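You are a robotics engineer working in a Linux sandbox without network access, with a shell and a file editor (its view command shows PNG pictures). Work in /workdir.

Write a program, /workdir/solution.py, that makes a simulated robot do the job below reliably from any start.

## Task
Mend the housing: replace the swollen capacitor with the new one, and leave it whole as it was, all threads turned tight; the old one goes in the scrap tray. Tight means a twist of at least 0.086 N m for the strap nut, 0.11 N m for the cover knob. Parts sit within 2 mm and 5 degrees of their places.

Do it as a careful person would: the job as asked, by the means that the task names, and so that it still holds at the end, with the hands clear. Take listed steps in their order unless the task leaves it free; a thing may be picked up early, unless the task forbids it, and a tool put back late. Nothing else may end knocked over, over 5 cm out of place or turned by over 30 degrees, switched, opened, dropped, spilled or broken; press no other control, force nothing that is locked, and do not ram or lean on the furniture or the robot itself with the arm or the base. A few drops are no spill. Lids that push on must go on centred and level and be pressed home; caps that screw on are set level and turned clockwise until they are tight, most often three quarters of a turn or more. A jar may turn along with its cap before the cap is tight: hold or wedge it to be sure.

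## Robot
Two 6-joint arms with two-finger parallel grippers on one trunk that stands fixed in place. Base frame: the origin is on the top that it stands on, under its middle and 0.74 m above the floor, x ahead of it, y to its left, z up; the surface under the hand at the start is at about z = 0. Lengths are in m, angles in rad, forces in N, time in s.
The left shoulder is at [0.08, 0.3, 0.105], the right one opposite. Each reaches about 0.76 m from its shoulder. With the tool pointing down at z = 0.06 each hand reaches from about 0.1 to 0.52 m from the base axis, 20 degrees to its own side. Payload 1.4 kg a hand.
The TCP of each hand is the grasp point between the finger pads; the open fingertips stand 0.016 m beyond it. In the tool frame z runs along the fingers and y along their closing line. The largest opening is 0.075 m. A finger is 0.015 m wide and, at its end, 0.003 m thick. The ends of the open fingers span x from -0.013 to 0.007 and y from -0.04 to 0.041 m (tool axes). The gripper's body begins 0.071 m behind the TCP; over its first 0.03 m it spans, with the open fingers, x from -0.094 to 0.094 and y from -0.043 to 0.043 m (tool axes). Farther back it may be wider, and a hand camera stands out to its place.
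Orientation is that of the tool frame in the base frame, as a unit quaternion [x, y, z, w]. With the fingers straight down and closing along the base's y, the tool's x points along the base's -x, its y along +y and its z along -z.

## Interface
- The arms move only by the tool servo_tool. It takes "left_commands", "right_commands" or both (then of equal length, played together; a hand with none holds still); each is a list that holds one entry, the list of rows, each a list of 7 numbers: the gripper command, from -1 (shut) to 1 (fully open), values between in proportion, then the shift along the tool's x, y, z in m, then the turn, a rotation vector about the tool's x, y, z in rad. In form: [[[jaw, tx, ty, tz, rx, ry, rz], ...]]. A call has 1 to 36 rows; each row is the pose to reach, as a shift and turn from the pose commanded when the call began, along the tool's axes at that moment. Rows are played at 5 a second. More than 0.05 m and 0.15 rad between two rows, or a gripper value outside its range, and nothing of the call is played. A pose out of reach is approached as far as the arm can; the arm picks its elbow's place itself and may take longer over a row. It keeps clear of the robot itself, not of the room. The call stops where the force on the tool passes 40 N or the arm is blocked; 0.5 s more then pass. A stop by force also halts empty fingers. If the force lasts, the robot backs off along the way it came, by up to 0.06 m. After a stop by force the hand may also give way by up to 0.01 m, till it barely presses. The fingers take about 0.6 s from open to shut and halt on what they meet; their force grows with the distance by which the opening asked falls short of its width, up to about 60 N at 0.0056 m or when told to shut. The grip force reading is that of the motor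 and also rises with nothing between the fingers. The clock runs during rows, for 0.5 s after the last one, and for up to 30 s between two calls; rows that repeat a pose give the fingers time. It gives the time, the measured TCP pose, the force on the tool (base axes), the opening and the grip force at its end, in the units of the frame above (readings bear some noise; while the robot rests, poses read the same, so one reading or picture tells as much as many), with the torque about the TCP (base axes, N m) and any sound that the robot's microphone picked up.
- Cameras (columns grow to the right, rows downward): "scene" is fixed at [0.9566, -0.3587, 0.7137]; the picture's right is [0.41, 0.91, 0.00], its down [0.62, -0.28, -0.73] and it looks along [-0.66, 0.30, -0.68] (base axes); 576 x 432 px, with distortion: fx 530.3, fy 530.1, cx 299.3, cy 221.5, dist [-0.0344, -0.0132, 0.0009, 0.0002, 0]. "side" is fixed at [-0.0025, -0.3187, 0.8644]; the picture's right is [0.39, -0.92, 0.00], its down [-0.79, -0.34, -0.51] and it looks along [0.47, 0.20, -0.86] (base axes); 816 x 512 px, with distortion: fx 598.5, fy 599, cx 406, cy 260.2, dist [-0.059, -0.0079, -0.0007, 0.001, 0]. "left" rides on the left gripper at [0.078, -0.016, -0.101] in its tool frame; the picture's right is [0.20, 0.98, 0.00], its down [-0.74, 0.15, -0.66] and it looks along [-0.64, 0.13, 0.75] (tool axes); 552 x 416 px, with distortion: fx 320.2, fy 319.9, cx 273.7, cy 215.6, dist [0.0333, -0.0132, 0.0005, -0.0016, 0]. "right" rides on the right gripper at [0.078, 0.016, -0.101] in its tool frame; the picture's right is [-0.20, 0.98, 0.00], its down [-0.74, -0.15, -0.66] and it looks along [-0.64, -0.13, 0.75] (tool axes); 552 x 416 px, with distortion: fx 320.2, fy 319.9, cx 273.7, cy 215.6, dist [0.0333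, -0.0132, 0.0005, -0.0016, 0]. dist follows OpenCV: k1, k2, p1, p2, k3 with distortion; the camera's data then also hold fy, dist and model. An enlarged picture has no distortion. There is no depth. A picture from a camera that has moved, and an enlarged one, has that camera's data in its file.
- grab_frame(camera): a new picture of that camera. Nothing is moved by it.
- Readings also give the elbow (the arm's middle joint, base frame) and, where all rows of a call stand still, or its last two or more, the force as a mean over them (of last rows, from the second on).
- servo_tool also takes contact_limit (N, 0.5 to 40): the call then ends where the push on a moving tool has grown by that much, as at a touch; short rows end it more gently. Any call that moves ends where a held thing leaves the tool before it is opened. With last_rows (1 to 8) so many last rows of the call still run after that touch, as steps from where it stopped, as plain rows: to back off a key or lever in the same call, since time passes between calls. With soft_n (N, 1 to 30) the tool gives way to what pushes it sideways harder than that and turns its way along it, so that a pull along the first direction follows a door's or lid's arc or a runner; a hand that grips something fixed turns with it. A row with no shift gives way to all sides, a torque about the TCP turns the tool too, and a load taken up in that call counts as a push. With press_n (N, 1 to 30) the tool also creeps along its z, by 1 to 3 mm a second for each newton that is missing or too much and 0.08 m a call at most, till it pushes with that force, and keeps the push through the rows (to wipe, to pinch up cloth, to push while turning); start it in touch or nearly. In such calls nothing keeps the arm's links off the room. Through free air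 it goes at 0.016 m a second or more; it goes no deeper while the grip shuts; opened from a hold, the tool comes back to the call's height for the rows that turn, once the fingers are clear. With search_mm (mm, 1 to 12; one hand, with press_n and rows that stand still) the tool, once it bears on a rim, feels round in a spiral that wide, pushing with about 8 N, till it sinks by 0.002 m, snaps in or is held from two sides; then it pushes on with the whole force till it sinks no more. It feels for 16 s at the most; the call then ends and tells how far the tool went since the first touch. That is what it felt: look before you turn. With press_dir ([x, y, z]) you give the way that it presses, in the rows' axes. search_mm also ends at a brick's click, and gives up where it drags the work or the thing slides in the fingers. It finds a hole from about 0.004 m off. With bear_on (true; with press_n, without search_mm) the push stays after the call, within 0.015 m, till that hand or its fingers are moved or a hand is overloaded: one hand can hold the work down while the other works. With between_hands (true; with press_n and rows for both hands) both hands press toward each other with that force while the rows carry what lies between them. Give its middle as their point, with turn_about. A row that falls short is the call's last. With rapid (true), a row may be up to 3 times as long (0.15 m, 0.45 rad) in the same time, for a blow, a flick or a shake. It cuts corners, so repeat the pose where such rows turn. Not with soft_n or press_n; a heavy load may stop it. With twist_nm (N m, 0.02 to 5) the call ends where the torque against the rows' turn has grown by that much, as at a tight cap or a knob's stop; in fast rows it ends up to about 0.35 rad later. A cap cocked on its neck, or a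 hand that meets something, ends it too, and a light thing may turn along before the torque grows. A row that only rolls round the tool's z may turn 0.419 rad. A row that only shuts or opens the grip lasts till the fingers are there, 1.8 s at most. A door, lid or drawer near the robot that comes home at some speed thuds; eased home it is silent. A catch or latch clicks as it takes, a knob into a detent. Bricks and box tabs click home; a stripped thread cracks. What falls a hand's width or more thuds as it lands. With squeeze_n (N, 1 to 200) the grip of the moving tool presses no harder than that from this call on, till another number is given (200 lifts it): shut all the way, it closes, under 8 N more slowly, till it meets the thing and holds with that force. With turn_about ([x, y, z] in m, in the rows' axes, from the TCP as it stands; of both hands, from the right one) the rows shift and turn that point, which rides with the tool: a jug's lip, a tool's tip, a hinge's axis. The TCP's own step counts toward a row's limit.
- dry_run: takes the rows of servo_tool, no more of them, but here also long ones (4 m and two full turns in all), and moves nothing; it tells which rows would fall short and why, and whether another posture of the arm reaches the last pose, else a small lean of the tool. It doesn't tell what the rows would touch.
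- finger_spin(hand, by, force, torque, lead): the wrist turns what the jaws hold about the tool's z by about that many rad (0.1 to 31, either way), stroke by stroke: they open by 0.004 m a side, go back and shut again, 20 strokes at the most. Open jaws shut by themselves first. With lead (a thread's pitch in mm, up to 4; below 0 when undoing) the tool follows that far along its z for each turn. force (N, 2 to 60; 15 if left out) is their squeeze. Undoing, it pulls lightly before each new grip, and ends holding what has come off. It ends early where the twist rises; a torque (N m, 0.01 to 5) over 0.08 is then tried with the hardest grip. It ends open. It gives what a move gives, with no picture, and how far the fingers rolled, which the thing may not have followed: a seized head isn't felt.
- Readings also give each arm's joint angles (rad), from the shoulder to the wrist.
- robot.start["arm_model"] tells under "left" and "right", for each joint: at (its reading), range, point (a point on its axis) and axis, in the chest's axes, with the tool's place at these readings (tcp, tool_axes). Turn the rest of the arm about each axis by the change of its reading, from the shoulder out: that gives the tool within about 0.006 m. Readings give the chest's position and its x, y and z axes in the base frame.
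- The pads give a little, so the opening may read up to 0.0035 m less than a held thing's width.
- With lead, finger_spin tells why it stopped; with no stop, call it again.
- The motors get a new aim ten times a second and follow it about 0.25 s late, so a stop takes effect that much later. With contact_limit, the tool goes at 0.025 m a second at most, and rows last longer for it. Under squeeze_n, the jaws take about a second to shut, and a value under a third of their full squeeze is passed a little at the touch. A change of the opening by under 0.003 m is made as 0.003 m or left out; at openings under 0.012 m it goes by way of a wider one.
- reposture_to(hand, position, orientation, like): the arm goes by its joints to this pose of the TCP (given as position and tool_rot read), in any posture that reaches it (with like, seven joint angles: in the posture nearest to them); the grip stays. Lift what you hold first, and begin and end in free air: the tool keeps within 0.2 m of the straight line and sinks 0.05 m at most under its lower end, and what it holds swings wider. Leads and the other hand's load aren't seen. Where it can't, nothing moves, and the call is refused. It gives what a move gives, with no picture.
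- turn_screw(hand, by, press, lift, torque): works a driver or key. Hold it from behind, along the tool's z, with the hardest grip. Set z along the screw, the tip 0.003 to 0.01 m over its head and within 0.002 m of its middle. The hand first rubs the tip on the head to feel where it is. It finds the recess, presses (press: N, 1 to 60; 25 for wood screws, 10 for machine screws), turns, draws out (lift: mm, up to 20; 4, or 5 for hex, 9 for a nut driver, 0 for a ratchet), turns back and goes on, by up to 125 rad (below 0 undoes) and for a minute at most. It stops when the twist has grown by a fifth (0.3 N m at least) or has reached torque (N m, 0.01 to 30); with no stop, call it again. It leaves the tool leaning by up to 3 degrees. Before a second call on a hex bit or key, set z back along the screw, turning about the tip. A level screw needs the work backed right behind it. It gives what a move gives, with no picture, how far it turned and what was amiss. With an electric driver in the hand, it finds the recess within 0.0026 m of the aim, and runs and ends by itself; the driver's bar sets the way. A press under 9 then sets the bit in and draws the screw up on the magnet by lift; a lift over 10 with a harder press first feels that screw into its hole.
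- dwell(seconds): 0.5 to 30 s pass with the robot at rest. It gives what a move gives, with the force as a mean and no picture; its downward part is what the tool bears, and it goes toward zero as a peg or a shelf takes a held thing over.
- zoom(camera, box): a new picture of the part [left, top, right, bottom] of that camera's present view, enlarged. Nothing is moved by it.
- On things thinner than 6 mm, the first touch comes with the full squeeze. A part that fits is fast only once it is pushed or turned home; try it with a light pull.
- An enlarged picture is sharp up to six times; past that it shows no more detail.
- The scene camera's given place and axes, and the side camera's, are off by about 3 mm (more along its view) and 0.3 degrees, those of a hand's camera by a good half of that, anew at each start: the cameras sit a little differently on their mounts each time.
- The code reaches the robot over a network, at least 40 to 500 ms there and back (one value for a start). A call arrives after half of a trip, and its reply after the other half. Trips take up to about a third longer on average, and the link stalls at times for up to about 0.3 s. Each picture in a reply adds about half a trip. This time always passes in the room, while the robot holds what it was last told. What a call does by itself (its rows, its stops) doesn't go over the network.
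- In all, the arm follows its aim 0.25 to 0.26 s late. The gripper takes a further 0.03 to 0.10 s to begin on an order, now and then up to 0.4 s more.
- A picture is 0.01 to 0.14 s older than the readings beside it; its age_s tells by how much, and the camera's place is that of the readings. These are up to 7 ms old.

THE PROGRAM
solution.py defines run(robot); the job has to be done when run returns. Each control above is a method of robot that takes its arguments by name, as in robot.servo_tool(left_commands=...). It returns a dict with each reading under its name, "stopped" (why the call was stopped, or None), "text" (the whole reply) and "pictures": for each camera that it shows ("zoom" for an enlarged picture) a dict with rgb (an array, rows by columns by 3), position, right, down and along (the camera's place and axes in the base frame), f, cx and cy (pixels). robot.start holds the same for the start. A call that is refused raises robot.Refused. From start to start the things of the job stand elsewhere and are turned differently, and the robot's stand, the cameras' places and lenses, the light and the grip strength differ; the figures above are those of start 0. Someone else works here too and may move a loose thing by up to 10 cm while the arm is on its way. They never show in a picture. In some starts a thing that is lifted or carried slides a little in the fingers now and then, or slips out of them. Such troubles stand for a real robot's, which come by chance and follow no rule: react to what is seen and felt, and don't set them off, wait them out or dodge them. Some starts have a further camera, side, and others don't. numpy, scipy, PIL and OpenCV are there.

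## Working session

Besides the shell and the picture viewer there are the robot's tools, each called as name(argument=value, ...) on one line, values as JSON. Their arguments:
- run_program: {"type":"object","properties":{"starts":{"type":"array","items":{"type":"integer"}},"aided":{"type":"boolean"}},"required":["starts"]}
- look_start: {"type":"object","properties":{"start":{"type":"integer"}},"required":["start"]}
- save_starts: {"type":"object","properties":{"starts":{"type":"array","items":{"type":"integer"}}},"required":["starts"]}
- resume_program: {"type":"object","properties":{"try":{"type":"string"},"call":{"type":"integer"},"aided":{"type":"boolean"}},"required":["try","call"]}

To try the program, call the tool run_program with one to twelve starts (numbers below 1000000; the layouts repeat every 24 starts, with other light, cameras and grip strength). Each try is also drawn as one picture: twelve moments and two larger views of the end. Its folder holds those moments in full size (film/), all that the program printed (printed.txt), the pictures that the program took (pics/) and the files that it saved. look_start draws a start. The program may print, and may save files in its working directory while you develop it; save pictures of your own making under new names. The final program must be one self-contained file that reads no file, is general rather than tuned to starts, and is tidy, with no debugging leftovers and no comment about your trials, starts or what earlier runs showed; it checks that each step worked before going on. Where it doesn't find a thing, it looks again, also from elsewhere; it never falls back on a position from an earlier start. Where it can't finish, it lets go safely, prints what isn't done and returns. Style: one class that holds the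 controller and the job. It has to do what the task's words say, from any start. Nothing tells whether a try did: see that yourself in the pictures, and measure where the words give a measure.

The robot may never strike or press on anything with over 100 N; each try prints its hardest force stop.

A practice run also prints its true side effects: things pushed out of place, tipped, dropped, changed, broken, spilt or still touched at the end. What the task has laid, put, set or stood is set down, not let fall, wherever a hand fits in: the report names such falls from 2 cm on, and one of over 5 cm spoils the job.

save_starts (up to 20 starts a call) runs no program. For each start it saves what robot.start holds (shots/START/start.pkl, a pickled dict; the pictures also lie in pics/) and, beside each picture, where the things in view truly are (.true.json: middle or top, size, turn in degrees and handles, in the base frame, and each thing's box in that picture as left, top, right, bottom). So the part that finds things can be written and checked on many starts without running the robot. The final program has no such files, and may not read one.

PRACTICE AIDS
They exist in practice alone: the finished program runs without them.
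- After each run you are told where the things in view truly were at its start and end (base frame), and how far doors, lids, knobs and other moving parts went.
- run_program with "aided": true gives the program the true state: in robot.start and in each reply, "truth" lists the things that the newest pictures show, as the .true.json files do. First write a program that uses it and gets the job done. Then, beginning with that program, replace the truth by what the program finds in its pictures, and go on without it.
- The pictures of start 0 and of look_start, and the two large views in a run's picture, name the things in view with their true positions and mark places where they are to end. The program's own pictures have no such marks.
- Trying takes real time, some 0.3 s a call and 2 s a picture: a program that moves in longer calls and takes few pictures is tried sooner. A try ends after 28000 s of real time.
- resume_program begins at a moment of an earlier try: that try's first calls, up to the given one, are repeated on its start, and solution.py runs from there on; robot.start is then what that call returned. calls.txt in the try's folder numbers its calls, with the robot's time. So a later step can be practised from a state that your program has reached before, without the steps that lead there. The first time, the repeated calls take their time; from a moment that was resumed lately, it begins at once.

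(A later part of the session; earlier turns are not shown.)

```bash
cd /workdir; wc -l src/* dev/*; cat mk.sh; cat src/a_geom.py src/b_vision.py
```

```text
   159 src/a_geom.py
   308 src/b_vision.py
   102 src/c_world.py
   203 src/d_parts.py
   247 src/e_control.py
   196 src/f_plan.py
   204 src/g_find.py
   473 src/h_skills.py
    80 dev/base.py
    19 dev/edge.py
    23 dev/exp1.py
    20 dev/exp10.py
    17 dev/exp11.py
    13 dev/exp12.py
    29 dev/exp13.py
    25 dev/exp14.py
    18 dev/exp15.py
    11 dev/exp16.py
    22 dev/exp2.py
     8 dev/exp3.py
    20 dev/exp4.py
    10 dev/exp5.py
    41 dev/exp6.py
    26 dev/exp6b.py
    40 dev/exp7.py
    26 dev/exp8.py
    11 dev/exp9.py
    42 dev/mix.py
    57 dev/off.py
    25 dev/vis.py
  2475 total
#!/bin/bash
# mk.sh dev files... -> solution.py
cd /workdir; cat src/[a-z]_*.py "$@" > solution.py; python3 -m py_compile solution.py && echo ok
"""Replace the swollen capacitor in the switch housing and close the housing again."""
from types import SimpleNamespace

import cv2
import numpy as np
from scipy.spatial.transform import Rotation

MM = 1e-3
DEG = np.pi / 180
EX, EY, EZ = np.eye(3)
JOINTS = [0, 1, 3, 4, 5, 6]  # the readings that belong to real joints


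# ------------------------------------------------------------------ geometry

def rot(vector):
    return cv2.Rodrigues(np.asarray(vector, float))[0]


def rotvec(matrix):
    return Rotation.from_matrix(matrix[:3, :3]).as_rotvec()


def pose(position=(0, 0, 0), rotation=np.eye(3)):
    matrix = np.eye(4)
    matrix[:3, :3] = rotation
    matrix[:3, 3] = position
    return matrix


def inverse(matrix):
    return pose(-matrix[:3, :3].T @ matrix[:3, 3], matrix[:3, :3].T)


def carry(matrix, points):
    return np.asarray(points, float) @ matrix[:3, :3].T + matrix[:3, 3]


def shifted(matrix, shift):
    return pose(matrix[:3, 3] + shift, matrix[:3, :3])


def nudged(matrix, step):
    """The pose shifted by step[:3] and turned about its own origin by step[3:], in base axes."""
    return pose(matrix[:3, 3] + step[:3], rot(step[3:]) @ matrix[:3, :3])


def difference(goal, start):
    """The step that nudges start into goal."""
    return np.r_[goal[:3, 3] - start[:3, 3], rotvec(goal[:3, :3] @ start[:3, :3].T)]


def unit(vectors):
    vectors = np.asarray(vectors, float)
    return vectors / np.maximum(np.linalg.norm(vectors, axis=-1, keepdims=True), 1e-12)


def heading(vector):
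    return np.arctan2(vector[1], vector[0])


def level(angle):
    return np.array([np.cos(angle), np.sin(angle), 0.0])


def wrap(angle, period=2 * np.pi):
    return (angle + period / 2) % period - period / 2


def upright(position, yaw=0.0):
    return pose(position, rot(EZ * yaw))


def flattened(place):
    """The place set upright on the table."""
    return upright(place[:3, 3] * (1, 1, 0), heading(place[:3, 0]))


def unwound(turn, before):
    """The rotation vector for the same turn that follows on from the one before."""
    return min((turn, turn - 2 * np.pi * unit(turn)), key=lambda option: np.linalg.norm(option - before))


def jaw_for(opening):
    return -1.0 if opening is None else float(np.clip(opening / 0.0375 - 1, -1, 1))


def tool_down(position, yaw, lean=0.0, toward=None):
    """A tool pose whose camera faces yaw, with the fingers leaning from the vertical toward a heading."""
    axis = level((yaw if toward is None else toward) - np.pi / 2)
    return pose(position, rot(axis * lean) @ rot(EZ * yaw) @ np.diag([-1.0, 1.0, -1.0]))


def tip_at(point, yaw, lean=0.0):
    """The tool pose that has this point between the ends of the fingers."""
    return tool_down(point, yaw, lean) @ pose((0, 0, -0.012))


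def facing(tool):
    """The yaw of a tool pose."""
    return heading(tool[:3, 1]) - np.pi / 2


def raising(direction):
    """The least rotation that makes this direction point up."""
    axis = np.cross(direction, EZ)
    size = np.linalg.norm(axis)
    return rot((axis / size if size > 1e-6 else EX) * np.arctan2(size, direction[2]))


def about(point, angle):
    """A turn round the upright line through a point."""
    return upright(point, angle) @ pose(-np.asarray(point))


def corners(low, high):
    return np.array([[x, y, z] for x in (low[0], high[0]) for y in (low[1], high[1]) for z in (low[2], high[2])], float)


def chain(arm, q):
    """The tool pose, and a point on each joint axis and its direction, at joint angles q."""
    turn, shift, points, axes = np.eye(3), np.zeros(3), [], []
    for point, axis, angle in zip(arm.points, arm.axes, q - arm.at):
        points.append(turn @ point + shift)
        axes.append(turn @ axis)
        turn = turn @ rot(axis * angle)
        shift = points[-1] - turn @ point
    return pose(shift, turn) @ arm.tool, np.array(points), np.array(axes)


def jacobian(tip, points, axes):
    return np.vstack([np.cross(axes, tip - points).T, axes.T])


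def solve_joints(arm, goal, q, margin=0.03):
    """Joint angles near q that put the tool at goal, or None."""
    weight = np.array([1, 1, 1, 0.2, 0.2, 0.2])
    before = np.inf
    for count in range(40):
        tool, points, axes = chain(arm, q)
        error = difference(goal, tool) * weight
        size = np.linalg.norm(error)
        if size < 0.02 * MM:
            return q
        if count > 6 and size > 0.97 * before:
            break
        before = size
        rates = jacobian(tool[:3, 3], points, axes) * weight[:, None]
        step = np.linalg.solve(rates.T @ rates + 1e-5 * np.eye(6), rates.T @ error)
        q = np.clip(q + step / max(1, 2 * np.abs(step).max()), arm.low + margin, arm.high - margin)
    return None


def gravity_torques(tool, points, axes):
    """Roughly what the arm's own weight asks of each joint."""
    centres = np.vstack([points[0], (points[1:5] + points[2:6]) / 2, points[5] + 0.03 * tool[:3, 2]])
    weights = -9.81 * np.array([0, 1.2, 0.9, 0.4, 0.35, 0.6])[:, None] * EZ
    return np.array([axes[j] @ np.cross(centres[j:] - points[j], weights[j:]).sum(0) for j in range(6)])


# ------------------------------------------------------------------ pictures

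def make_view(picture):
    """A picture without distortion, with its camera's pose and lens."""
    rgb = picture["rgb"]
    focal = np.array([picture["f"], picture.get("fy", picture["f"])], float)
    centre = np.array([picture["cx"], picture["cy"]], float)
    if picture.get("dist") is not None:
        lens = np.array([[focal[0], 0, centre[0]], [0, focal[1], centre[1]], [0, 0, 1]])
        rgb = cv2.undistort(rgb, lens, np.asarray(picture["dist"], float))
    axes = Rotation.from_matrix(np.array([picture["right"], picture["down"], picture["along"]]).T).as_matrix()
    image = cv2.GaussianBlur(np.log(rgb.astype(np.float32) + 16), (0, 0), 0.9)
    return SimpleNamespace(rgb=rgb, image=image, focal=focal, centre=centre, size=np.array(rgb.shape[1::-1]),
                           pose=pose(picture["position"], axes), blind=np.zeros(rgb.shape[:2], np.uint8))


def project(view, points):
    local = carry(inverse(view.pose), points)
    return local[..., :2] / np.maximum(local[..., 2:], 1e-4) * view.focal + view.centre


def back_project(view, pixels, height):
    """Where the rays through these pixels meet a level plane."""
    flat = (np.asarray(pixels, float) - view.centre) / view.focal
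    rays = np.concatenate([flat, np.ones_like(flat[..., :1])], -1) @ view.pose[:3, :3].T
    return view.pose[:3, 3] + rays * ((height - view.pose[2, 3]) / np.minimum(rays[..., 2:], -1e-3))


def sample(image, pixels, method=cv2.INTER_LINEAR):
    grid = np.clip(pixels, -1e4, 1e4).astype(np.float32).reshape(len(pixels), -1, 2)
    values = [cv2.remap(image, grid[k:k + 30000], None, method, borderMode=cv2.BORDER_REPLICATE) for k in range(0, len(grid), 30000)]
    return np.concatenate(values).reshape(pixels.shape[:-1] + image.shape[2:])


def in_sight(view, pixels, margin=4):
    inside = np.all((pixels > margin) & (pixels < view.size - 1 - margin), axis=-1)
    return inside & (sample(view.blind, pixels, cv2.INTER_NEAREST) == 0)


def paint(view, mask, points, grow=0):
    """Mark the convex outline of these points in a mask of the view."""
    hull = cv2.convexHull(np.clip(project(view, points), -2e4, 2e4).round().astype(np.int32))
    cv2.fillConvexPoly(mask, hull, 1)
    if grow >= 1:
        cv2.polylines(mask, [hull], True, 1, int(2 * grow))


# An outline is an array of rows: point, tangent, outward direction, polarity (1: brighter outside, 0: either).

def edge(start, end, outward, polarity=0, spacing=1.5 * MM):
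    start, end = np.asarray(start, float), np.asarray(end, float)
    count = max(2, int(np.linalg.norm(end - start) / spacing + 0.37))
    points = start + (end - start) * (np.arange(count)[:, None] + 0.5) / count
    return np.c_[points, np.tile(np.r_[unit(end - start), unit(outward), polarity], (count, 1))]


def ring(centre, radius, eye, count, polarity=0, side="all", rounding=0.0):
    """A level circle: all of it, its 'near' or 'far' half, or the 'brow' of a rounded upper edge."""
    angles = (np.arange(count) + 0.5) * 2 * np.pi / count
    out = np.c_[np.cos(angles), np.sin(angles), 0 * angles]
    along = np.cross(EZ, out)
    points = np.asarray(centre, float) + radius * out
    sight = unit(eye - points)
    toward = (sight * out).sum(1)
    if side == "brow":
        out = unit(np.cross(along, sight))
        points = points + rounding * out
    keep = {"all": toward > -2, "near": toward > 0.04, "far": toward < -0.04, "brow": toward < 0.0}[side]
    return np.c_[points, along, out, np.full(count, polarity)][keep]


def flanks(centre, radius, low, high, eye, polarity=0, spacing=1.5 * MM):
    """The two sides of an upright cylinder."""
    offset = eye[:2] - centre[:2]
    if np.linalg.norm(offset) < 1.05 * radius:
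        return np.zeros((0, 10))
    spread = np.arccos(radius / np.linalg.norm(offset))
    sides = [level(heading(offset) + sign * spread) for sign in (1, -1)]
    foot = np.r_[centre[:2], 0]
    return np.vstack([edge(foot + radius * out + low * EZ, foot + radius * out + high * EZ, out, polarity, spacing) for out in sides])


def barrel(radius, low, high, eye, count, rounding=0.0):
    """An upright cylinder whose upper edge may be rounded."""
    parts = [flanks(np.zeros(3), radius, low + 0.5 * MM, high - rounding - 0.5 * MM, eye, 0, MM)]
    for height, up, soft in ((low, -1, 0.0), (high, 1, rounding)):
        rim = ring(EZ * (height - up * soft), radius - soft, eye, count)
        sight = unit(eye - rim[:, :3])
        side, end = (sight * rim[:, 6:9]).sum(1) > 0, up * sight[:, 2] > 0
        out = unit(np.cross(rim[:, 3:6], sight))
        rim[:, 6:9] = out * np.where((out * (rim[:, 6:9] + up * EZ)).sum(1) < 0, -1, 1)[:, None]
        rim[:, :3] += soft * rim[:, 6:9]
        parts.append(rim[side != end if soft else side | end])
    return np.vstack(parts)


def oblong(centre, length, width, corner, spacing=MM):
    """The straight sides of a level rectangle, short of its corners."""
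    sides = [(sign * across * breadth / 2, along * (span / 2 - corner))
             for along, across, span, breadth in ((EX, EY, length, width), (EY, EX, width, length)) for sign in (1, -1)]
    return np.vstack([edge(centre + out - reach, centre + out + reach, out, 0, spacing) for out, reach in sides])


def block(place, size, eye, polarity=0, rounding=0.0, creases=False, spacing=1.5 * MM):
    """The contour of a box with rounded edges, centred at place; with creases, also the edges between seen faces."""
    half, local = np.asarray(size) / 2, carry(inverse(place), eye)
    parts = [np.zeros((0, 10))]
    for along in range(3):
        for signs in ((1, 1), (1, -1), (-1, 1), (-1, -1)):
            faces = np.delete(np.eye(3), along, 0) * np.array(signs)[:, None]
            middle, reach = faces.sum(0) * (half - rounding), np.eye(3)[along] * (half[along] - rounding - 0.5 * MM)
            seen = faces @ (local - middle) > 0
            if seen.sum() == 1:
                out = unit(np.cross(reach, local - middle))
                out *= np.sign(out @ faces.sum(0))
                parts.append(edge(middle + rounding * out - reach, middle + rounding * out + reach, out, polarity, spacing))
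            elif seen.all() and creases:
                out = unit(faces.sum(0))
                parts.append(edge(middle + rounding * out - reach, middle + rounding * out + reach, faces[0] - faces[1], 0, spacing))
    return placed(place, np.vstack(parts))


def placed(place, outline):
    return np.c_[carry(place, outline[:, :3]), outline[:, 3:6] @ place[:3, :3].T, outline[:, 6:9] @ place[:3, :3].T, outline[:, 9]]


def unhidden(outline, eye, cylinders=(), boxes=()):
    """The part of an outline that no upright cylinder (x, y, radius, low, high) or box (place, size) hides."""
    points = outline[:, :3]
    rays = eye - points + 1e-9
    seen = np.ones(len(points), bool)
    for x, y, radius, low, high in cylinders:
        limits = np.sort((np.array([low, high]) - points[:, 2:]) / rays[:, 2:], axis=1).clip(0, 1)
        flat = points[:, :2] - (x, y)
        nearest = np.clip(-(flat * rays[:, :2]).sum(1) / (rays[:, :2] ** 2).sum(1), limits[:, 0], limits[:, 1])
        seen &= (limits[:, 1] <= limits[:, 0]) | (np.linalg.norm(flat + nearest[:, None] * rays[:, :2], axis=1) > radius)
    for place, size in boxes:
        local, turned = carry(inverse(place), points), rays @ place[:3, :3]
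        limits = np.sort([(sign * np.asarray(size) / 2 - local) / turned for sign in (-1, 1)], axis=0)
        seen &= limits[0].max(1).clip(0, 1) >= limits[1].min(1).clip(0, 1)
    return outline[seen]


def trace(view, shape, place):
    """The visible points of a shape at this place, their pixels, their normals in the picture and polarities."""
    outline = shape(carry(inverse(place), view.pose[:3, 3]))
    points = carry(place, outline[:, :3])
    pixels = project(view, points)
    along = project(view, points + 1e-4 * outline[:, 3:6] @ place[:3, :3].T) - pixels
    out = project(view, points + 1e-4 * outline[:, 6:9] @ place[:3, :3].T) - pixels
    normals = unit(along[:, ::-1] * (1, -1))
    normals *= np.where((normals * out).sum(1) < 0, -1, 1)[:, None]
    seen = in_sight(view, pixels) if len(pixels) else np.zeros(0, bool)
    return points[seen], pixels[seen], normals[seen], outline[seen, 9]


def edge_strength(slopes, polarity):
    """How clear an edge these colour slopes make, from 0 to 1."""
    size = np.sqrt((slopes ** 2).mean(-1))
    size = np.where(polarity * slopes.mean(-1) < 0, 0, size)
    return size / (size + 0.05)


def measure_edges(view, shape, place, reach):
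    """For each point of the shape, how far the nearest clear edge lies (m), and how a nudge of the shape changes that."""
    points, pixels, normals, polarity = trace(view, shape, place)
    if len(points) < 3:
        return np.zeros((0, 6)), np.zeros(0), np.zeros(0), np.zeros(0)
    local = carry(inverse(view.pose), points)
    grain = local[:, 2] / view.focal[0]
    steps = np.arange(-1, 1.001, 1 / np.ceil(max(2.5, reach / np.median(grain)) * 1.5))
    span = np.maximum(2.5, reach / grain)
    line = pixels[:, None] + (steps * span[:, None])[..., None] * normals[:, None]
    sideways = normals[:, None, ::-1] * (1, -1)
    profile = sum(sample(view.image, line + k * sideways, cv2.INTER_CUBIC) for k in (-2, -0.7, 0.7, 2)) / 4
    spacing = span * (steps[1] - steps[0])
    strength = edge_strength(np.gradient(profile, axis=1) / spacing[:, None, None], polarity[:, None])
    left, middle, right = strength[:, :-2], strength[:, 1:-1], strength[:, 2:]
    crests = np.where((middle >= left) & (middle > right), middle * (1 - 0.4 * steps[1:-1] ** 2), 0)
    rows, best = np.arange(len(points)), crests.argmax(1)
    left, middle, right = left[rows, best], middle[rows, best], right[rows, best]
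    fine = np.clip(0.5 * (left - right) / np.minimum(left - 2 * middle + right, -1e-9), -0.5, 0.5)
    gaps = (steps[best + 1] * span + fine * spacing) * grain
    rates = np.c_[normals, -(normals * local[:, :2]).sum(1) / local[:, 2]] @ view.pose[:3, :3].T
    rates = np.c_[rates, np.cross(points - place[:3, 3], rates)]
    return rates, gaps, np.clip((crests[rows, best] - 0.15) / 0.3, 0, 1), grain


def fit_shape(views, shape, place, spread, reaches, prior=None):
    """Refine a shape's place by the edges in these views; spread is the doubt about each of its six freedoms."""
    prior = place if prior is None else prior
    stiffness = np.diag(1 / np.square(spread))
    information, support, count = np.zeros((6, 6)), 0.0, 0
    for reach in reaches:
        rates, gaps, clarity, grain = map(np.concatenate, zip(*(measure_edges(view, shape, place, reach) for view in views)))
        count = len(gaps)
        if count < 6:
            break
        noise = np.hypot(np.hypot(0.4 * grain, 0.08 * MM), reach / 12)
        step = np.zeros(6)
        for tolerance in (8, 4, 2.5, 2, 2):
            agreement = 1 / (1 + ((gaps - rates @ step) / (tolerance * noise)) ** 2) ** 2
            weighted = rates.T * (clarity * agreement / noise ** 2) / 4
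            information = weighted @ rates
            step = np.linalg.solve(information + stiffness, weighted @ gaps + stiffness @ difference(prior, place))
        place = nudged(place, step)
        support = (clarity * (np.abs(gaps - rates @ step) < 3 * noise)).mean()
    return SimpleNamespace(place=place, information=information, support=support, count=count)


def shift_scores(view, shape, place, shifts, blur=1.0):
    """How well the shape's outline meets edges when it is moved in the picture by each of these pixel shifts."""
    _, pixels, normals, polarity = trace(view, shape, place)
    if len(pixels) < 6:
        return np.zeros(len(shifts))
    cache = view.__dict__.setdefault("slopes", {})
    if blur not in cache:
        soft = cv2.GaussianBlur(view.image, (0, 0), blur)
        cache[blur] = [cv2.Sobel(soft, cv2.CV_32F, dx, 1 - dx) * np.float32(np.hypot(1, blur) / 8) for dx in (1, 0)]
    moved = pixels[:, None] + shifts
    slopes = sum(sample(part, moved) * normals[:, k, None, None].astype(np.float32) for k, part in enumerate(cache[blur]))
    return edge_strength(slopes, polarity[:, None]).mean(0)


def slide_shape(view, shape, place, reach, count=12):
    """Slide a shape across the line of sight to where its outline meets the most edges; gives place and score."""
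    grain = carry(inverse(view.pose), place[:3, 3])[2] / view.focal[0]
    steps = np.linspace(-1, 1, 2 * count + 1) * reach / grain
    shifts = np.stack(np.meshgrid(steps, steps), -1).reshape(-1, 2)
    scores = shift_scores(view, shape, place, shifts, max(1.0, round(0.5 * (steps[1] - steps[0]))))
    return shifted(place, view.pose[:3, :2] @ shifts[scores.argmax()] * grain), scores.max()


def recognise(view, shape, places, reach, spread, reaches):
    """The best fit of a shape that lies about as in one of these places."""
    slid = sorted((slide_shape(view, shape, place, reach, 8) + (place[2, 3],) for place in places), key=lambda entry: -entry[1])
    fits = []
    for place, _, height in slid[:6]:
        place = pose(back_project(view, project(view, place[:3, 3]), height), place[:3, :3])
        fits.append(fit_shape([view], shape, place, spread, reaches))
    return max(fits, key=lambda fit: fit.count * (fit.support - 0.6) if fit.support > 0.6 else fit.support - 0.6)


# Ranges of log(red / green), log(blue / green) and log brightness, all relative to the table's wood.
WOOD = np.array([0.11, -0.25])
COLOURS = {"wood": ((-0.045, 0.07), (-0.1, 0.07), (-0.38, 0.6)), "board": ((0.015, 0.1), (-0.13, -0.01), (-0.7, 0.1)),
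           "brown": ((0.1, 0.35), (-0.27, 0.06), (-1.4, 0.1)), "brass": ((-0.2, 0.5), (-3, -0.28), (-3, 1)),
           "red": ((0.38, 3), (-0.7, 0.3), (-3, 1)), "blue": ((-3, -0.1), (0.3, 3), (-3, 1)),
           "soot": ((-0.2, 0.35), (-0.3, 0.3), (-3, -0.8))}


def tint(view, colour):
    """Which pixels have this colour."""
    if not hasattr(view, "tones"):
        tones = np.dstack([view.image[..., ::2] - view.image[..., 1:2], view.image.mean(-1)])
        wood = tones[(np.abs(tones[..., :2] - WOOD) < (0.08, 0.1)).all(-1) & (tones[..., 2] > 4.3)]
        wood = wood[wood[:, 2] >= np.percentile(wood[:, 2], 40)] if len(wood) > 5000 else np.array([[*WOOD, 5.1]])
        view.tones = tones - np.median(wood, axis=0)
    low, high = np.array(COLOURS[colour]).T
    return ((view.tones > low) & (view.tones < high)).all(-1).astype(np.float32)


def spot_values(view, values, points, offsets):
    """The values at these offsets (m) across the line of sight from each point; 0 where they are not seen."""
    depth = carry(inverse(view.pose), points)[:, 2].clip(0.01)
    pixels = project(view, points)[:, None] + offsets * (view.focal[0] / depth)[:, None, None]
    seen = in_sight(view, pixels, 1) & (depth > 0.05)[:, None]
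    return sample(values, pixels) * seen


def blob_scores(view, colour, points, inner, outer):
    """How well a patch of this colour, between the two radii in size, fits round each point."""
    circle = np.array([level(angle)[:2] for angle in np.arange(12) * np.pi / 6])
    offsets = np.vstack([circle[::2] * 0.45 * inner, circle * inner, circle * outer])
    values = cv2.blur(tint(view, colour), (3, 3)) - 0.15
    return spot_values(view, values, points, offsets) @ np.r_[[1 / 18] * 18, [-1 / 12] * 12]


def peaks(points, scores, apart, least, count):
    """The indices of the best scores whose points lie this far apart."""
    scores, found = scores.copy(), []
    while len(found) < count and scores.max() > least:
        found.append(scores.argmax())
        scores[np.linalg.norm(points[:, :2] - points[found[-1], :2], axis=1) < apart] = -np.inf
    return found


def lattice(centre, reach, step):
    steps = np.arange(-reach, reach + step / 2, step)
    return np.stack(np.meshgrid(steps + centre[0], steps + centre[1], [0.0], indexing="ij"), -1).reshape(-1, 3)


def pattern_scores(view, marks, weights, points, yaws):
    """How well a pattern of dark and light marks fits the view, at each of these points and turns."""
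    if not hasattr(view, "ink"):
        grey = view.image.mean(-1)
        paper = cv2.morphologyEx(grey, cv2.MORPH_CLOSE, np.ones((71, 71), np.uint8))
        view.ink = cv2.GaussianBlur(np.where(paper > np.percentile(grey, 90) - 0.7, ((paper - grey) / 0.8).clip(0, 1), 0.4) - 0.4, (0, 0), 2)
        view.ink = (view.ink * (view.blind == 0)).astype(np.float32)
    to_camera = inverse(view.pose)
    origins = carry(to_camera, points).astype(np.float32)
    scores = []
    for yaw in yaws:
        local = origins[:, None] + (marks @ (to_camera[:3, :3] @ rot(EZ * yaw)).T).astype(np.float32)
        pixels = local[..., :2] / local[..., 2:].clip(1e-3) * view.focal.astype(np.float32) + view.centre.astype(np.float32)
        scores.append(cv2.remap(view.ink, pixels.clip(-1e4, 1e4), None, cv2.INTER_LINEAR) @ weights)
    return np.array(scores).T
```

```bash
cd /workdir; cat src/c_world.py src/d_parts.py
```

```text
# ------------------------------------------------------------------ solids and the robot's own shape

# A solid is a pose and a size: a radius for a ball, radius and height for a cylinder, or the three sides of a box.

def drum(x, y, radius, low, high):
    return pose(np.array([x, y, (low + high) / 2]) * MM), np.array([radius, high - low]) * MM


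def brick(x, y, length, width, low, high, yaw=0.0):
    return upright(np.array([x, y, (low + high) / 2]) * MM, yaw), np.array([length, width, high - low]) * MM


def grown(box, margin):
    return box[0], box[1] + 2 * margin


def distances(points, solid):
    place, size = solid
    local = (points - place[:3, 3]) @ place[:3, :3]
    if len(size) == 1:
        return np.linalg.norm(local, axis=1) - size[0]
    if len(size) == 2:
        beyond = np.c_[np.hypot(local[:, 0], local[:, 1]) - size[0], np.abs(local[:, 2]) - size[1] / 2]
    else:
        beyond = np.abs(local) - size / 2
    return np.linalg.norm(beyond.clip(0), axis=1) + beyond.max(1).clip(max=0)


def skin(solid, spacing):
    """Points on the surface of a solid."""
    place, size = solid
    half = size / 2 if len(size) == 3 else np.r_[size[0], size[0], size[-1] / len(size)]
    grid = np.stack(np.meshgrid(*(np.linspace(-1, 1, int(2 * side / spacing) + 2) for side in half)), -1).reshape(-1, 3)
    grid = grid[np.abs(grid).max(1) == 1]
    if len(size) < 3:
        curved = grid[:, :4 - len(size)]
        curved[:] = unit(curved) * np.abs(curved).max(1, keepdims=True)
    return carry(place, grid * half)


def clearance(points, solids, horizon=0.03):
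    """The least distance from these points to the solids, as far as it is under the horizon."""
    low, high = points.min(0) - horizon, points.max(0) + horizon
    least = horizon
    for place, size in solids:
        half = np.abs(place[:3, :3]) @ (size / 2 if len(size) == 3 else np.r_[size[0], size[0], size[-1] / len(size)])
        if (place[:3, 3] + half > low).all() and (place[:3, 3] - half < high).all():
            near = points[(np.abs(points - place[:3, 3]) < half + least).all(1)]
            least = min(least, distances(near, (place, size)).min(initial=least))
    return least


TABLE = brick(0, 0, 4000, 4000, -100, 0)
MAST = [drum(0, 0, 47, 0, 90), (pose((-0.075, 0, 0.34), rot(-EY * 0.26)), np.array([0.032, 0.6]))]
LINK = 0.05  # radius of the arm's links
FINGER = [(15.9, -6, 2.5), (-15.5, -32, 8), (-38, -55, 17), (-49, -96, 22), (-66, -96, 22)]  # z, back edge and thickness in mm


def finger_solids(gap):
    """Convex pieces that cover the fingers and the slide behind them, in the tool frame."""
    pieces = [corners((-0.096, -0.06, -0.09), (-0.003, 0.06, -0.066))]
    for side in (1, -1):
        slabs = [np.array([[x * MM, side * (gap / 2 + depth * MM), z * MM] for x in (7, back) for depth in (0, thick)])
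                 for z, back, thick in FINGER]
        pieces += [np.vstack(pair) for pair in zip(slabs, slabs[1:])]
    return pieces


def hand_skin(mount):
    """Points on the hand in the tool frame, each with the way in which it moves as the fingers open."""
    depths, backs, thicknesses = np.array(FINGER[::-1]).T
    levels = np.r_[np.arange(15.9, -22, -3), np.arange(-26, -64, -6)]
    finger = np.vstack([skin(brick((7 + back) / 2, thick / 2, 7 - back, thick, z, z), (3.5 if z > -22 else 8) * MM)
                        for z, back, thick in zip(levels, np.interp(levels, depths, backs), np.interp(levels, depths, thicknesses))])
    finger = np.unique(finger, axis=0)
    stalk = np.linspace((0, 0, -0.1), mount[:3, 3] - 0.012 * mount[:3, 2], 8)
    body = np.vstack([skin(brick(-44, 0, 104, 86, -90, -62), 14 * MM), skin(drum(-44, 0, 32, -150, -90), 20 * MM),
                      skin((mount @ pose((0, 0, -0.012)), np.full(3, 0.026)), 10 * MM), stalk + 0.008 * EZ])
    return np.vstack([np.c_[finger, np.ones(len(finger))], np.c_[finger * (1, -1, 1), -np.ones(len(finger))],
                      np.c_[body, np.zeros(len(body))]])


def link_points(points):
    """Points along the arm, from above the shoulder to the wrist."""
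    return np.vstack([np.linspace(points[1], points[2], 7)[2:], np.linspace(points[2], points[3], 7)[1:], points[4:]])


def finger_outline(gap):
    def shape(eye):
        parts = []
        for side in (1, -1):
            def at(x, depth, z):
                return np.array([x * MM, side * (gap / 2 + depth * MM), z * MM])
            parts.append(edge(at(6, 3.3, 11), at(6, 7.7, -13), side * EY, 1))
            parts.append(edge(at(5, 0.3, 15.9), at(5, 1.7, 15.9), EZ, 1, 0.4 * MM))
            if side * eye[1] < gap / 2 - 6 * MM:
                parts.append(edge(at(-7.9, 0, 12), at(-27.1, 0.5, -10), -side * EY, 1))
                parts.append(edge(at(4, 0, 14.6), at(-2.5, 0, 14.6), -side * EY, 1))
        return np.vstack(parts)
    return shape


# ------------------------------------------------------------------ the things of the job

# Each thing's frame lies under its middle as it stands upright. The housing's x runs along the strap.
CENTRE = np.zeros(3)
STUDS = np.array([[-31.25, -31.25, 0], [31.25, -31.25, 0]]) * MM
SOCKET = STUDS.mean(0)
SWITCH = brick(-26.3, 28.2, 23.4, 19.4, 15, 32.2, 35.3 * DEG)
TERMINAL = brick(27.3, 28.3, 30.4, 14, 15, 27.4, -35.3 * DEG)
PLATE, STRAP_GRIP = brick(0, 0, 76, 14, 0, 2.3), brick(0, 0, 23.7, 11.8, 2.3, 13.6)
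PLUG, CAN = brick(0, 0, 24, 10, 0, 7), brick(0, 0, 38, 20, 7, 37)
PLANK, RAILS = brick(0, 0, 120, 120, 0, 11), [brick(0, y, 38, 5, 11, 20) for y in (8, -8)]
SHEET = pose((0, -0.0965, 0.002), rot(EX * 60 * DEG))


def foot_outline(eye):
    return np.vstack([ring(EZ * 0.3 * MM, 70 * MM, eye, 150, 1, "near"),
                      ring(EZ * 10.6 * MM, 66.05 * MM, eye, 150, 1, "brow", 4.37 * MM)])


def dome_outline(eye):
    outline = np.vstack([ring(EZ * 53.13 * MM, 55.19 * MM, eye, 150, 1, "brow", 7 * MM),
                         ring(EZ * 10.9 * MM, 64.9 * MM, eye, 150, 1, "near"),
                         ring(EZ * 60 * MM, 14 * MM, eye, 40, 1, "near")])
    return unhidden(outline, eye, [(0, 0, 0.0605, 0, 0.0555), (0, 0, 0.016, 0.066, 0.092)])


def cover_outline(eye):
    boss = np.vstack([barrel(14.05 * MM, 0.06, 71.75 * MM, eye, 48), ring(EZ * 71.75 * MM, 4.85 * MM, eye, 24, 1)])
    return np.vstack([dome_outline(eye), boss[boss[:, 2] > 0.0602]])


def closed_outline(eye):
    foot = unhidden(foot_outline(eye), eye, [(0, 0, 0.0605, 0, 0.0715), (0, 0, 0.0632, 0, 0.024)])
    return np.vstack([foot, placed(pose(0.016 * EZ), dome_outline(eye - 0.016 * EZ))])


def open_outline(inside):
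    """The open housing with these parts in it."""
    post = [(0, 0, 0.0048, 0.015, 0.0975)]
    pillars = [(x, y, 0.0054, 0.015, 0.055) for x, y, _ in STUDS]
    nuts = [(x, y, 0.0098, 0.057, 0.075) for k, (x, y, _) in enumerate(STUDS) if f"nut {k + 1}" in inside]
    loose = [brick(0, -31.25, 43, 25, 16, 56)] if any("capacitor" in name for name in inside) else []
    if "strap" in inside:
        loose += [brick(0, -31.25, 77, 15, 54.5, 58.5), brick(0, -31.25, 25.5, 13.5, 57, 70)]

    def shape(eye):
        rim = np.vstack([unhidden(foot_outline(eye), eye, [(0, 0, 0.0665, 0.02, 0.025)]),
                         ring(EZ * 23.4 * MM, 66 * MM, eye, 150, 1, "brow", MM),
                         ring(EZ * 23.35 * MM, 63 * MM, eye, 120, -1, "near"),
                         ring(EZ * 14.9 * MM, 62 * MM, eye, 120, -1, "far")])
        blocks = np.vstack([block(*SWITCH, eye, 1, MM), block(*TERMINAL, eye, 0, 0.7 * MM, True),
                            ring(SWITCH[0][:3, 3] + 12.6 * MM * EZ, 3.8 * MM, eye, 16, -1, "far"),
                            oblong(SOCKET + 23.8 * MM * EZ, 0.038, 0.022, MM), oblong(SOCKET + 23.8 * MM * EZ, 0.025, 0.011, MM)])
        stem = np.vstack([flanks(CENTRE, 3.9 * MM, 0.025, 0.082, eye, 0, 2 * MM), flanks(CENTRE, 4.1 * MM, 0.087, 0.094, eye, 0, MM),
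                          ring(EZ * 0.097, 3.1 * MM, eye, 16)])
        legs = np.vstack([part for stud in STUDS for part in (flanks(stud, 4.8 * MM, 0.025, 0.054, eye, 0, 2 * MM),
                          flanks(stud, 2.5 * MM, 0.059, 0.065, eye, 0, MM), ring(stud + 67.9 * MM * EZ, 1.5 * MM, eye, 12))])
        parts = [unhidden(rim, eye, post + pillars + nuts, loose + [grown(SWITCH, MM), grown(TERMINAL, MM)]),
                 unhidden(blocks[blocks[:, 2] > 0.017], eye, post + pillars + nuts, loose),
                 unhidden(stem, eye, pillars + nuts, loose), unhidden(legs, eye, post + nuts, loose)]
        if "strap" in inside:
            parts.append(unhidden(block(pose(SOCKET + 55.3 * MM * EZ) @ STRAP_GRIP[0], STRAP_GRIP[1], eye, 0, MM), eye, post + nuts))
        return np.vstack(parts)
    return shape


def knob_outline(eye):
    return barrel(12.2 * MM, 0, 17.7 * MM, eye, 48, 3.9 * MM)


def nut_outline(eye):
    return np.vstack([barrel(8.55 * MM, 0, 11.85 * MM, eye, 40), ring(EZ * (11.85 * MM if eye[2] > 6 * MM else 0), 2.9 * MM, eye, 16)])


def strap_outline(eye):
    holes = [ring((x, 0, 2.3 * MM), 3 * MM, eye, 20) for x in STUDS[:, 0]]
    plate = unhidden(np.vstack([oblong(2.3 * MM * EZ, 0.076, 0.014, 4 * MM, 2 * MM), *holes]), eye, boxes=[grown(STRAP_GRIP, 0.4 * MM)])
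    return np.vstack([plate, block(*STRAP_GRIP, eye, 0, MM, spacing=MM)])


def capacitor_outline(eye):
    plug = block(*PLUG, eye, 0, MM, spacing=MM)
    return np.vstack([unhidden(block(*CAN, eye, 0, 1.3 * MM), eye, boxes=[brick(0, 0, 25, 11, -0.5, 6.5)]),
                      unhidden(plug[plug[:, 2] < 6 * MM], eye, boxes=[grown(CAN, 0.4 * MM)])])


def tray_outline(eye):
    return np.vstack([block(*brick(0, 0, 130, 110, 0, 30), eye, 1, MM, spacing=3 * MM), oblong(0.03 * EZ, 0.124, 0.104, 8 * MM, 8 * MM)])


def board_outline(eye):
    return np.vstack([block(*PLANK, eye, 1, 0.7 * MM, spacing=3 * MM)] + [block(*rail, eye, 0, 0.5 * MM) for rail in RAILS])


def leaflet_marks():
    """Points on the leaflet's face, weighted by how dark its drawings make them."""
    x, y = np.meshgrid(np.linspace(-195, 195, 16), np.linspace(12, 285, 11))
    drawings = [(-152, 75, 37, 1), (50, 70, 44, 1), (151, 67, 45, 1), (-51, 38, 42, 0.5), (-152, 186, 40, 0.7),
                (-51, 186, 38, 0.5), (50, 186, 38, 0.4), (151, 186, 38, 0.35)]
    dark = sum(depth * np.clip((radius - np.hypot(x - a, y - b)) / 14 + 0.5, 0, 1) for a, b, radius, depth in drawings)
    weights = (dark - cv2.GaussianBlur(dark, (0, 0), 1.6, borderType=cv2.BORDER_REFLECT)).ravel()
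    return carry(SHEET, np.c_[x.ravel(), y.ravel(), 0 * weights] * MM), weights / weights.clip(0).sum()


def kind(outline, solids, colour=None, radii=(0, 0), period=0.0, **handling):
    """What a thing looks like: radii bound its patch of colour, period is the turn after which it looks the same (0: any)."""
    points = np.vstack([skin(solid, max(4 * MM, solid[1].max() / 7)) for solid in solids])
    return SimpleNamespace(outline=outline, solids=solids, colour=colour, radii=np.array(radii) * MM, period=period, skin=points,
                           middle=(points.min(0) + points.max(0)) / 2, size=np.ptp(points, axis=0), **handling)


def part(outline, solids, colour, radii, period, hold, width, opening, squeeze, leans, entry, rest=0.0, pitch=0.0, twist=0.0):
    """A part of the housing, in mm: the height and width at which it is held, the height over its seat at which it
    first meets the housing, and that at which its thread begins."""
    return kind(outline, solids, colour, radii, period, hold=hold * MM, width=width * MM, opening=opening * MM, squeeze=squeeze,
                leans=leans, entry=entry * MM, rest=rest * MM, pitch=pitch * MM, twist=twist)


HOUSING = kind(closed_outline, [drum(0, 0, 70, 0, 15), drum(0, 0, 4.2, 15, 97), SWITCH, TERMINAL, brick(0, -31.25, 38, 22, 15, 24)]
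               + [drum(x, y, *rest) for x, y, _ in STUDS / MM for rest in ((4.8, 15, 55.3), (2.5, 55.3, 68))]
               + [brick(*level(turn)[:2] * 65, 5, 34, 15, 24, turn) for turn in np.arange(12) * np.pi / 6], "brown", (42, 95))
TRAY = kind(tray_outline, [brick(0, 0, 130, 110, 0, 4)] + [brick(x, 0, 3.5, 110, 0, 30) for x in (63.5, -63.5)]
            + [brick(0, y, 130, 3.5, 0, 30) for y in (53.5, -53.5)], "red", (36, 100), np.pi)
BOARD = kind(board_outline, [PLANK, *RAILS], "board", (36, 100), np.pi)
LEAFLET = kind(None, [(SHEET @ pose((0, 0.152, -0.005)), np.array([0.44, 0.325, 0.03])), brick(0, 45, 300, 120, 0, 150)])
COVER = part(cover_outline, [drum(0, 0, 62, 0, 60), drum(0, 0, 65, 8, 12), drum(0, 0, 14, 60, 72)], "brown", (36, 90), 0,
             68.4, 28, 50, 30, (0.3, 0.38, 0.46, 0.54), 81)
KNOB = part(knob_outline, [drum(0, 0, 12.5, 0, 18)], "brass", (7, 21), 0, 8.5, 24, 34, 20, (0.22, 0.3, 0.12, 0.4), 9, 7.5, 1.25, 0.18)
NUT = part(nut_outline, [drum(0, 0, 8.7, 0, 12)], "brass", (5, 15), 0, 9.4, 17, 24, 20, (0.22, 0.3, 0.12, 0.4), 10.3, 5.1, 0.8, 0.13)
STRAP = part(strap_outline, [PLATE, STRAP_GRIP], "red", (5, 19), np.pi, 8.7, 23.5, 32, 25, (0.1, 0.2, 0.3, 0.0, 0.4), 12.6)
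CAPACITOR = part(capacitor_outline, [PLUG, CAN], "blue", (9, 30), np.pi, 30, 37.5, 43, 40, (0.1, 0.2, 0.3, 0.0, 0.4), 5.8)
SWOLLEN = SimpleNamespace(**{**vars(CAPACITOR), "colour": "soot"})

# The parts in the order in which they come off, with their seats in the housing.
PARTS = {"knob": (KNOB, 88 * MM * EZ), "cover": (COVER, 16 * MM * EZ), "nut 1": (NUT, STUDS[0] + 57.6 * MM * EZ),
         "nut 2": (NUT, STUDS[1] + 57.6 * MM * EZ), "strap": (STRAP, SOCKET + 55.3 * MM * EZ),
         "old capacitor": (SWOLLEN, SOCKET + 18 * MM * EZ), "new capacitor": (CAPACITOR, SOCKET + 18 * MM * EZ)}


def postures(kind):
    """The ways in which a part may lie, as rotations."""
    yaws = np.arange(0, 2 * np.pi, 15 * DEG)
    if kind is COVER:
        return [np.eye(3)]
    if not kind.period:
        return [np.eye(3)] + [rot(EZ * yaw) @ rot(EX * np.pi / 2) for yaw in yaws] + [rot(EX * np.pi)] * (kind is KNOB)
    tilts = [rot(EX * tilt * DEG) for tilt in (70, 90, 110)] + [rot(EY * np.pi / 2)] * (kind is not STRAP)
    return [rot(EZ * yaw) @ tilt for tilt in tilts for yaw in yaws] + [rot(EZ * yaw) @ rot(EX * tilt) for tilt in (0, np.pi) for yaw in yaws[:12]]


def masked(view, solids):
    """A copy of the view that is blind to these solids."""
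    view = SimpleNamespace(**{**vars(view), "blind": view.blind.copy()})
    for solid in solids:
        points = skin(solid, solid[1].max() / 2)
        points = points[carry(inverse(view.pose), points)[:, 2] > 0.02]
        if len(points):
            paint(view, view.blind, points)
    return view


def find_patches(views, kind, centre=(0.15, 0), reach=0.7):
    """Places on the table where a patch of the thing's colour and size shows, the likeliest first, with their scores."""
    points = lattice(centre, reach, kind.radii[0] / 2)
    scores = sum(blob_scores(view, kind.colour, points + kind.middle[2] * EZ, *kind.radii) for view in views)
    return [(points[index], scores[index]) for index in peaks(points, scores, kind.radii[1], 0.15, 4)]


def find_flat(views, kind, *region):
    """The place of a large thing that stands flat on the table, or None."""
    best = 0.95, None
    for point, score in find_patches(views, kind, *region):
        fits = []
        for view in views:
            centre = point
            for reach in (0.036, 0.014):
                places = [upright(centre, yaw) for yaw in np.arange(0, kind.period or 0.1, 10 * DEG)]
                fits.append(recognise(view, kind.outline, places, reach, np.r_[0.02, 0.02, 1e-4, 1e-3, 1e-3, 0.2], np.array([6, 4, 3, 2]) * MM))
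                centre = fits[-1].place[:3, 3]
        fit = max(fits, key=lambda entry: entry.support * entry.count)
        best = max(best, (fit.support + 0.6 * score, flattened(fit.place)), key=lambda entry: entry[0])
    return best[1]


def find_leaflet(views, housing):
    """The place of the leaflet, whose face is turned toward the housing, or None."""
    marks, weights = leaflet_marks()
    points, yaws = lattice(housing, 0.54, 0.03), np.arange(0, 2 * np.pi, 9 * DEG)
    offsets = housing[:2] - points[:, :2]
    ahead, aside = offsets @ np.array([np.sin(yaws), -np.cos(yaws)]), offsets @ np.array([np.cos(yaws), np.sin(yaws)])
    scores = sum(pattern_scores(view, marks, weights, points, yaws) for view in views) * ((ahead > 0.17) & (np.abs(aside) < 0.3))
    best = 0.3, None
    for index in peaks(points, scores.max(1), 0.05, 0.1, 8):
        point, yaw = points[index], yaws[scores[index].argmax()]
        for step in (0.008, 0.003):
            near, turns = lattice(point, 4 * step, step), yaw + np.arange(-4, 5) * 5 * step
            fine = sum(pattern_scores(view, marks, weights, near, turns) for view in views)
            point, yaw = near[fine.max(1).argmax()], turns[fine.max(0).argmax()]
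        best = max(best, (fine.max(), upright(point, yaw)), key=lambda entry: entry[0])
    DEBUG.append(best[0])
    return best[1]
```

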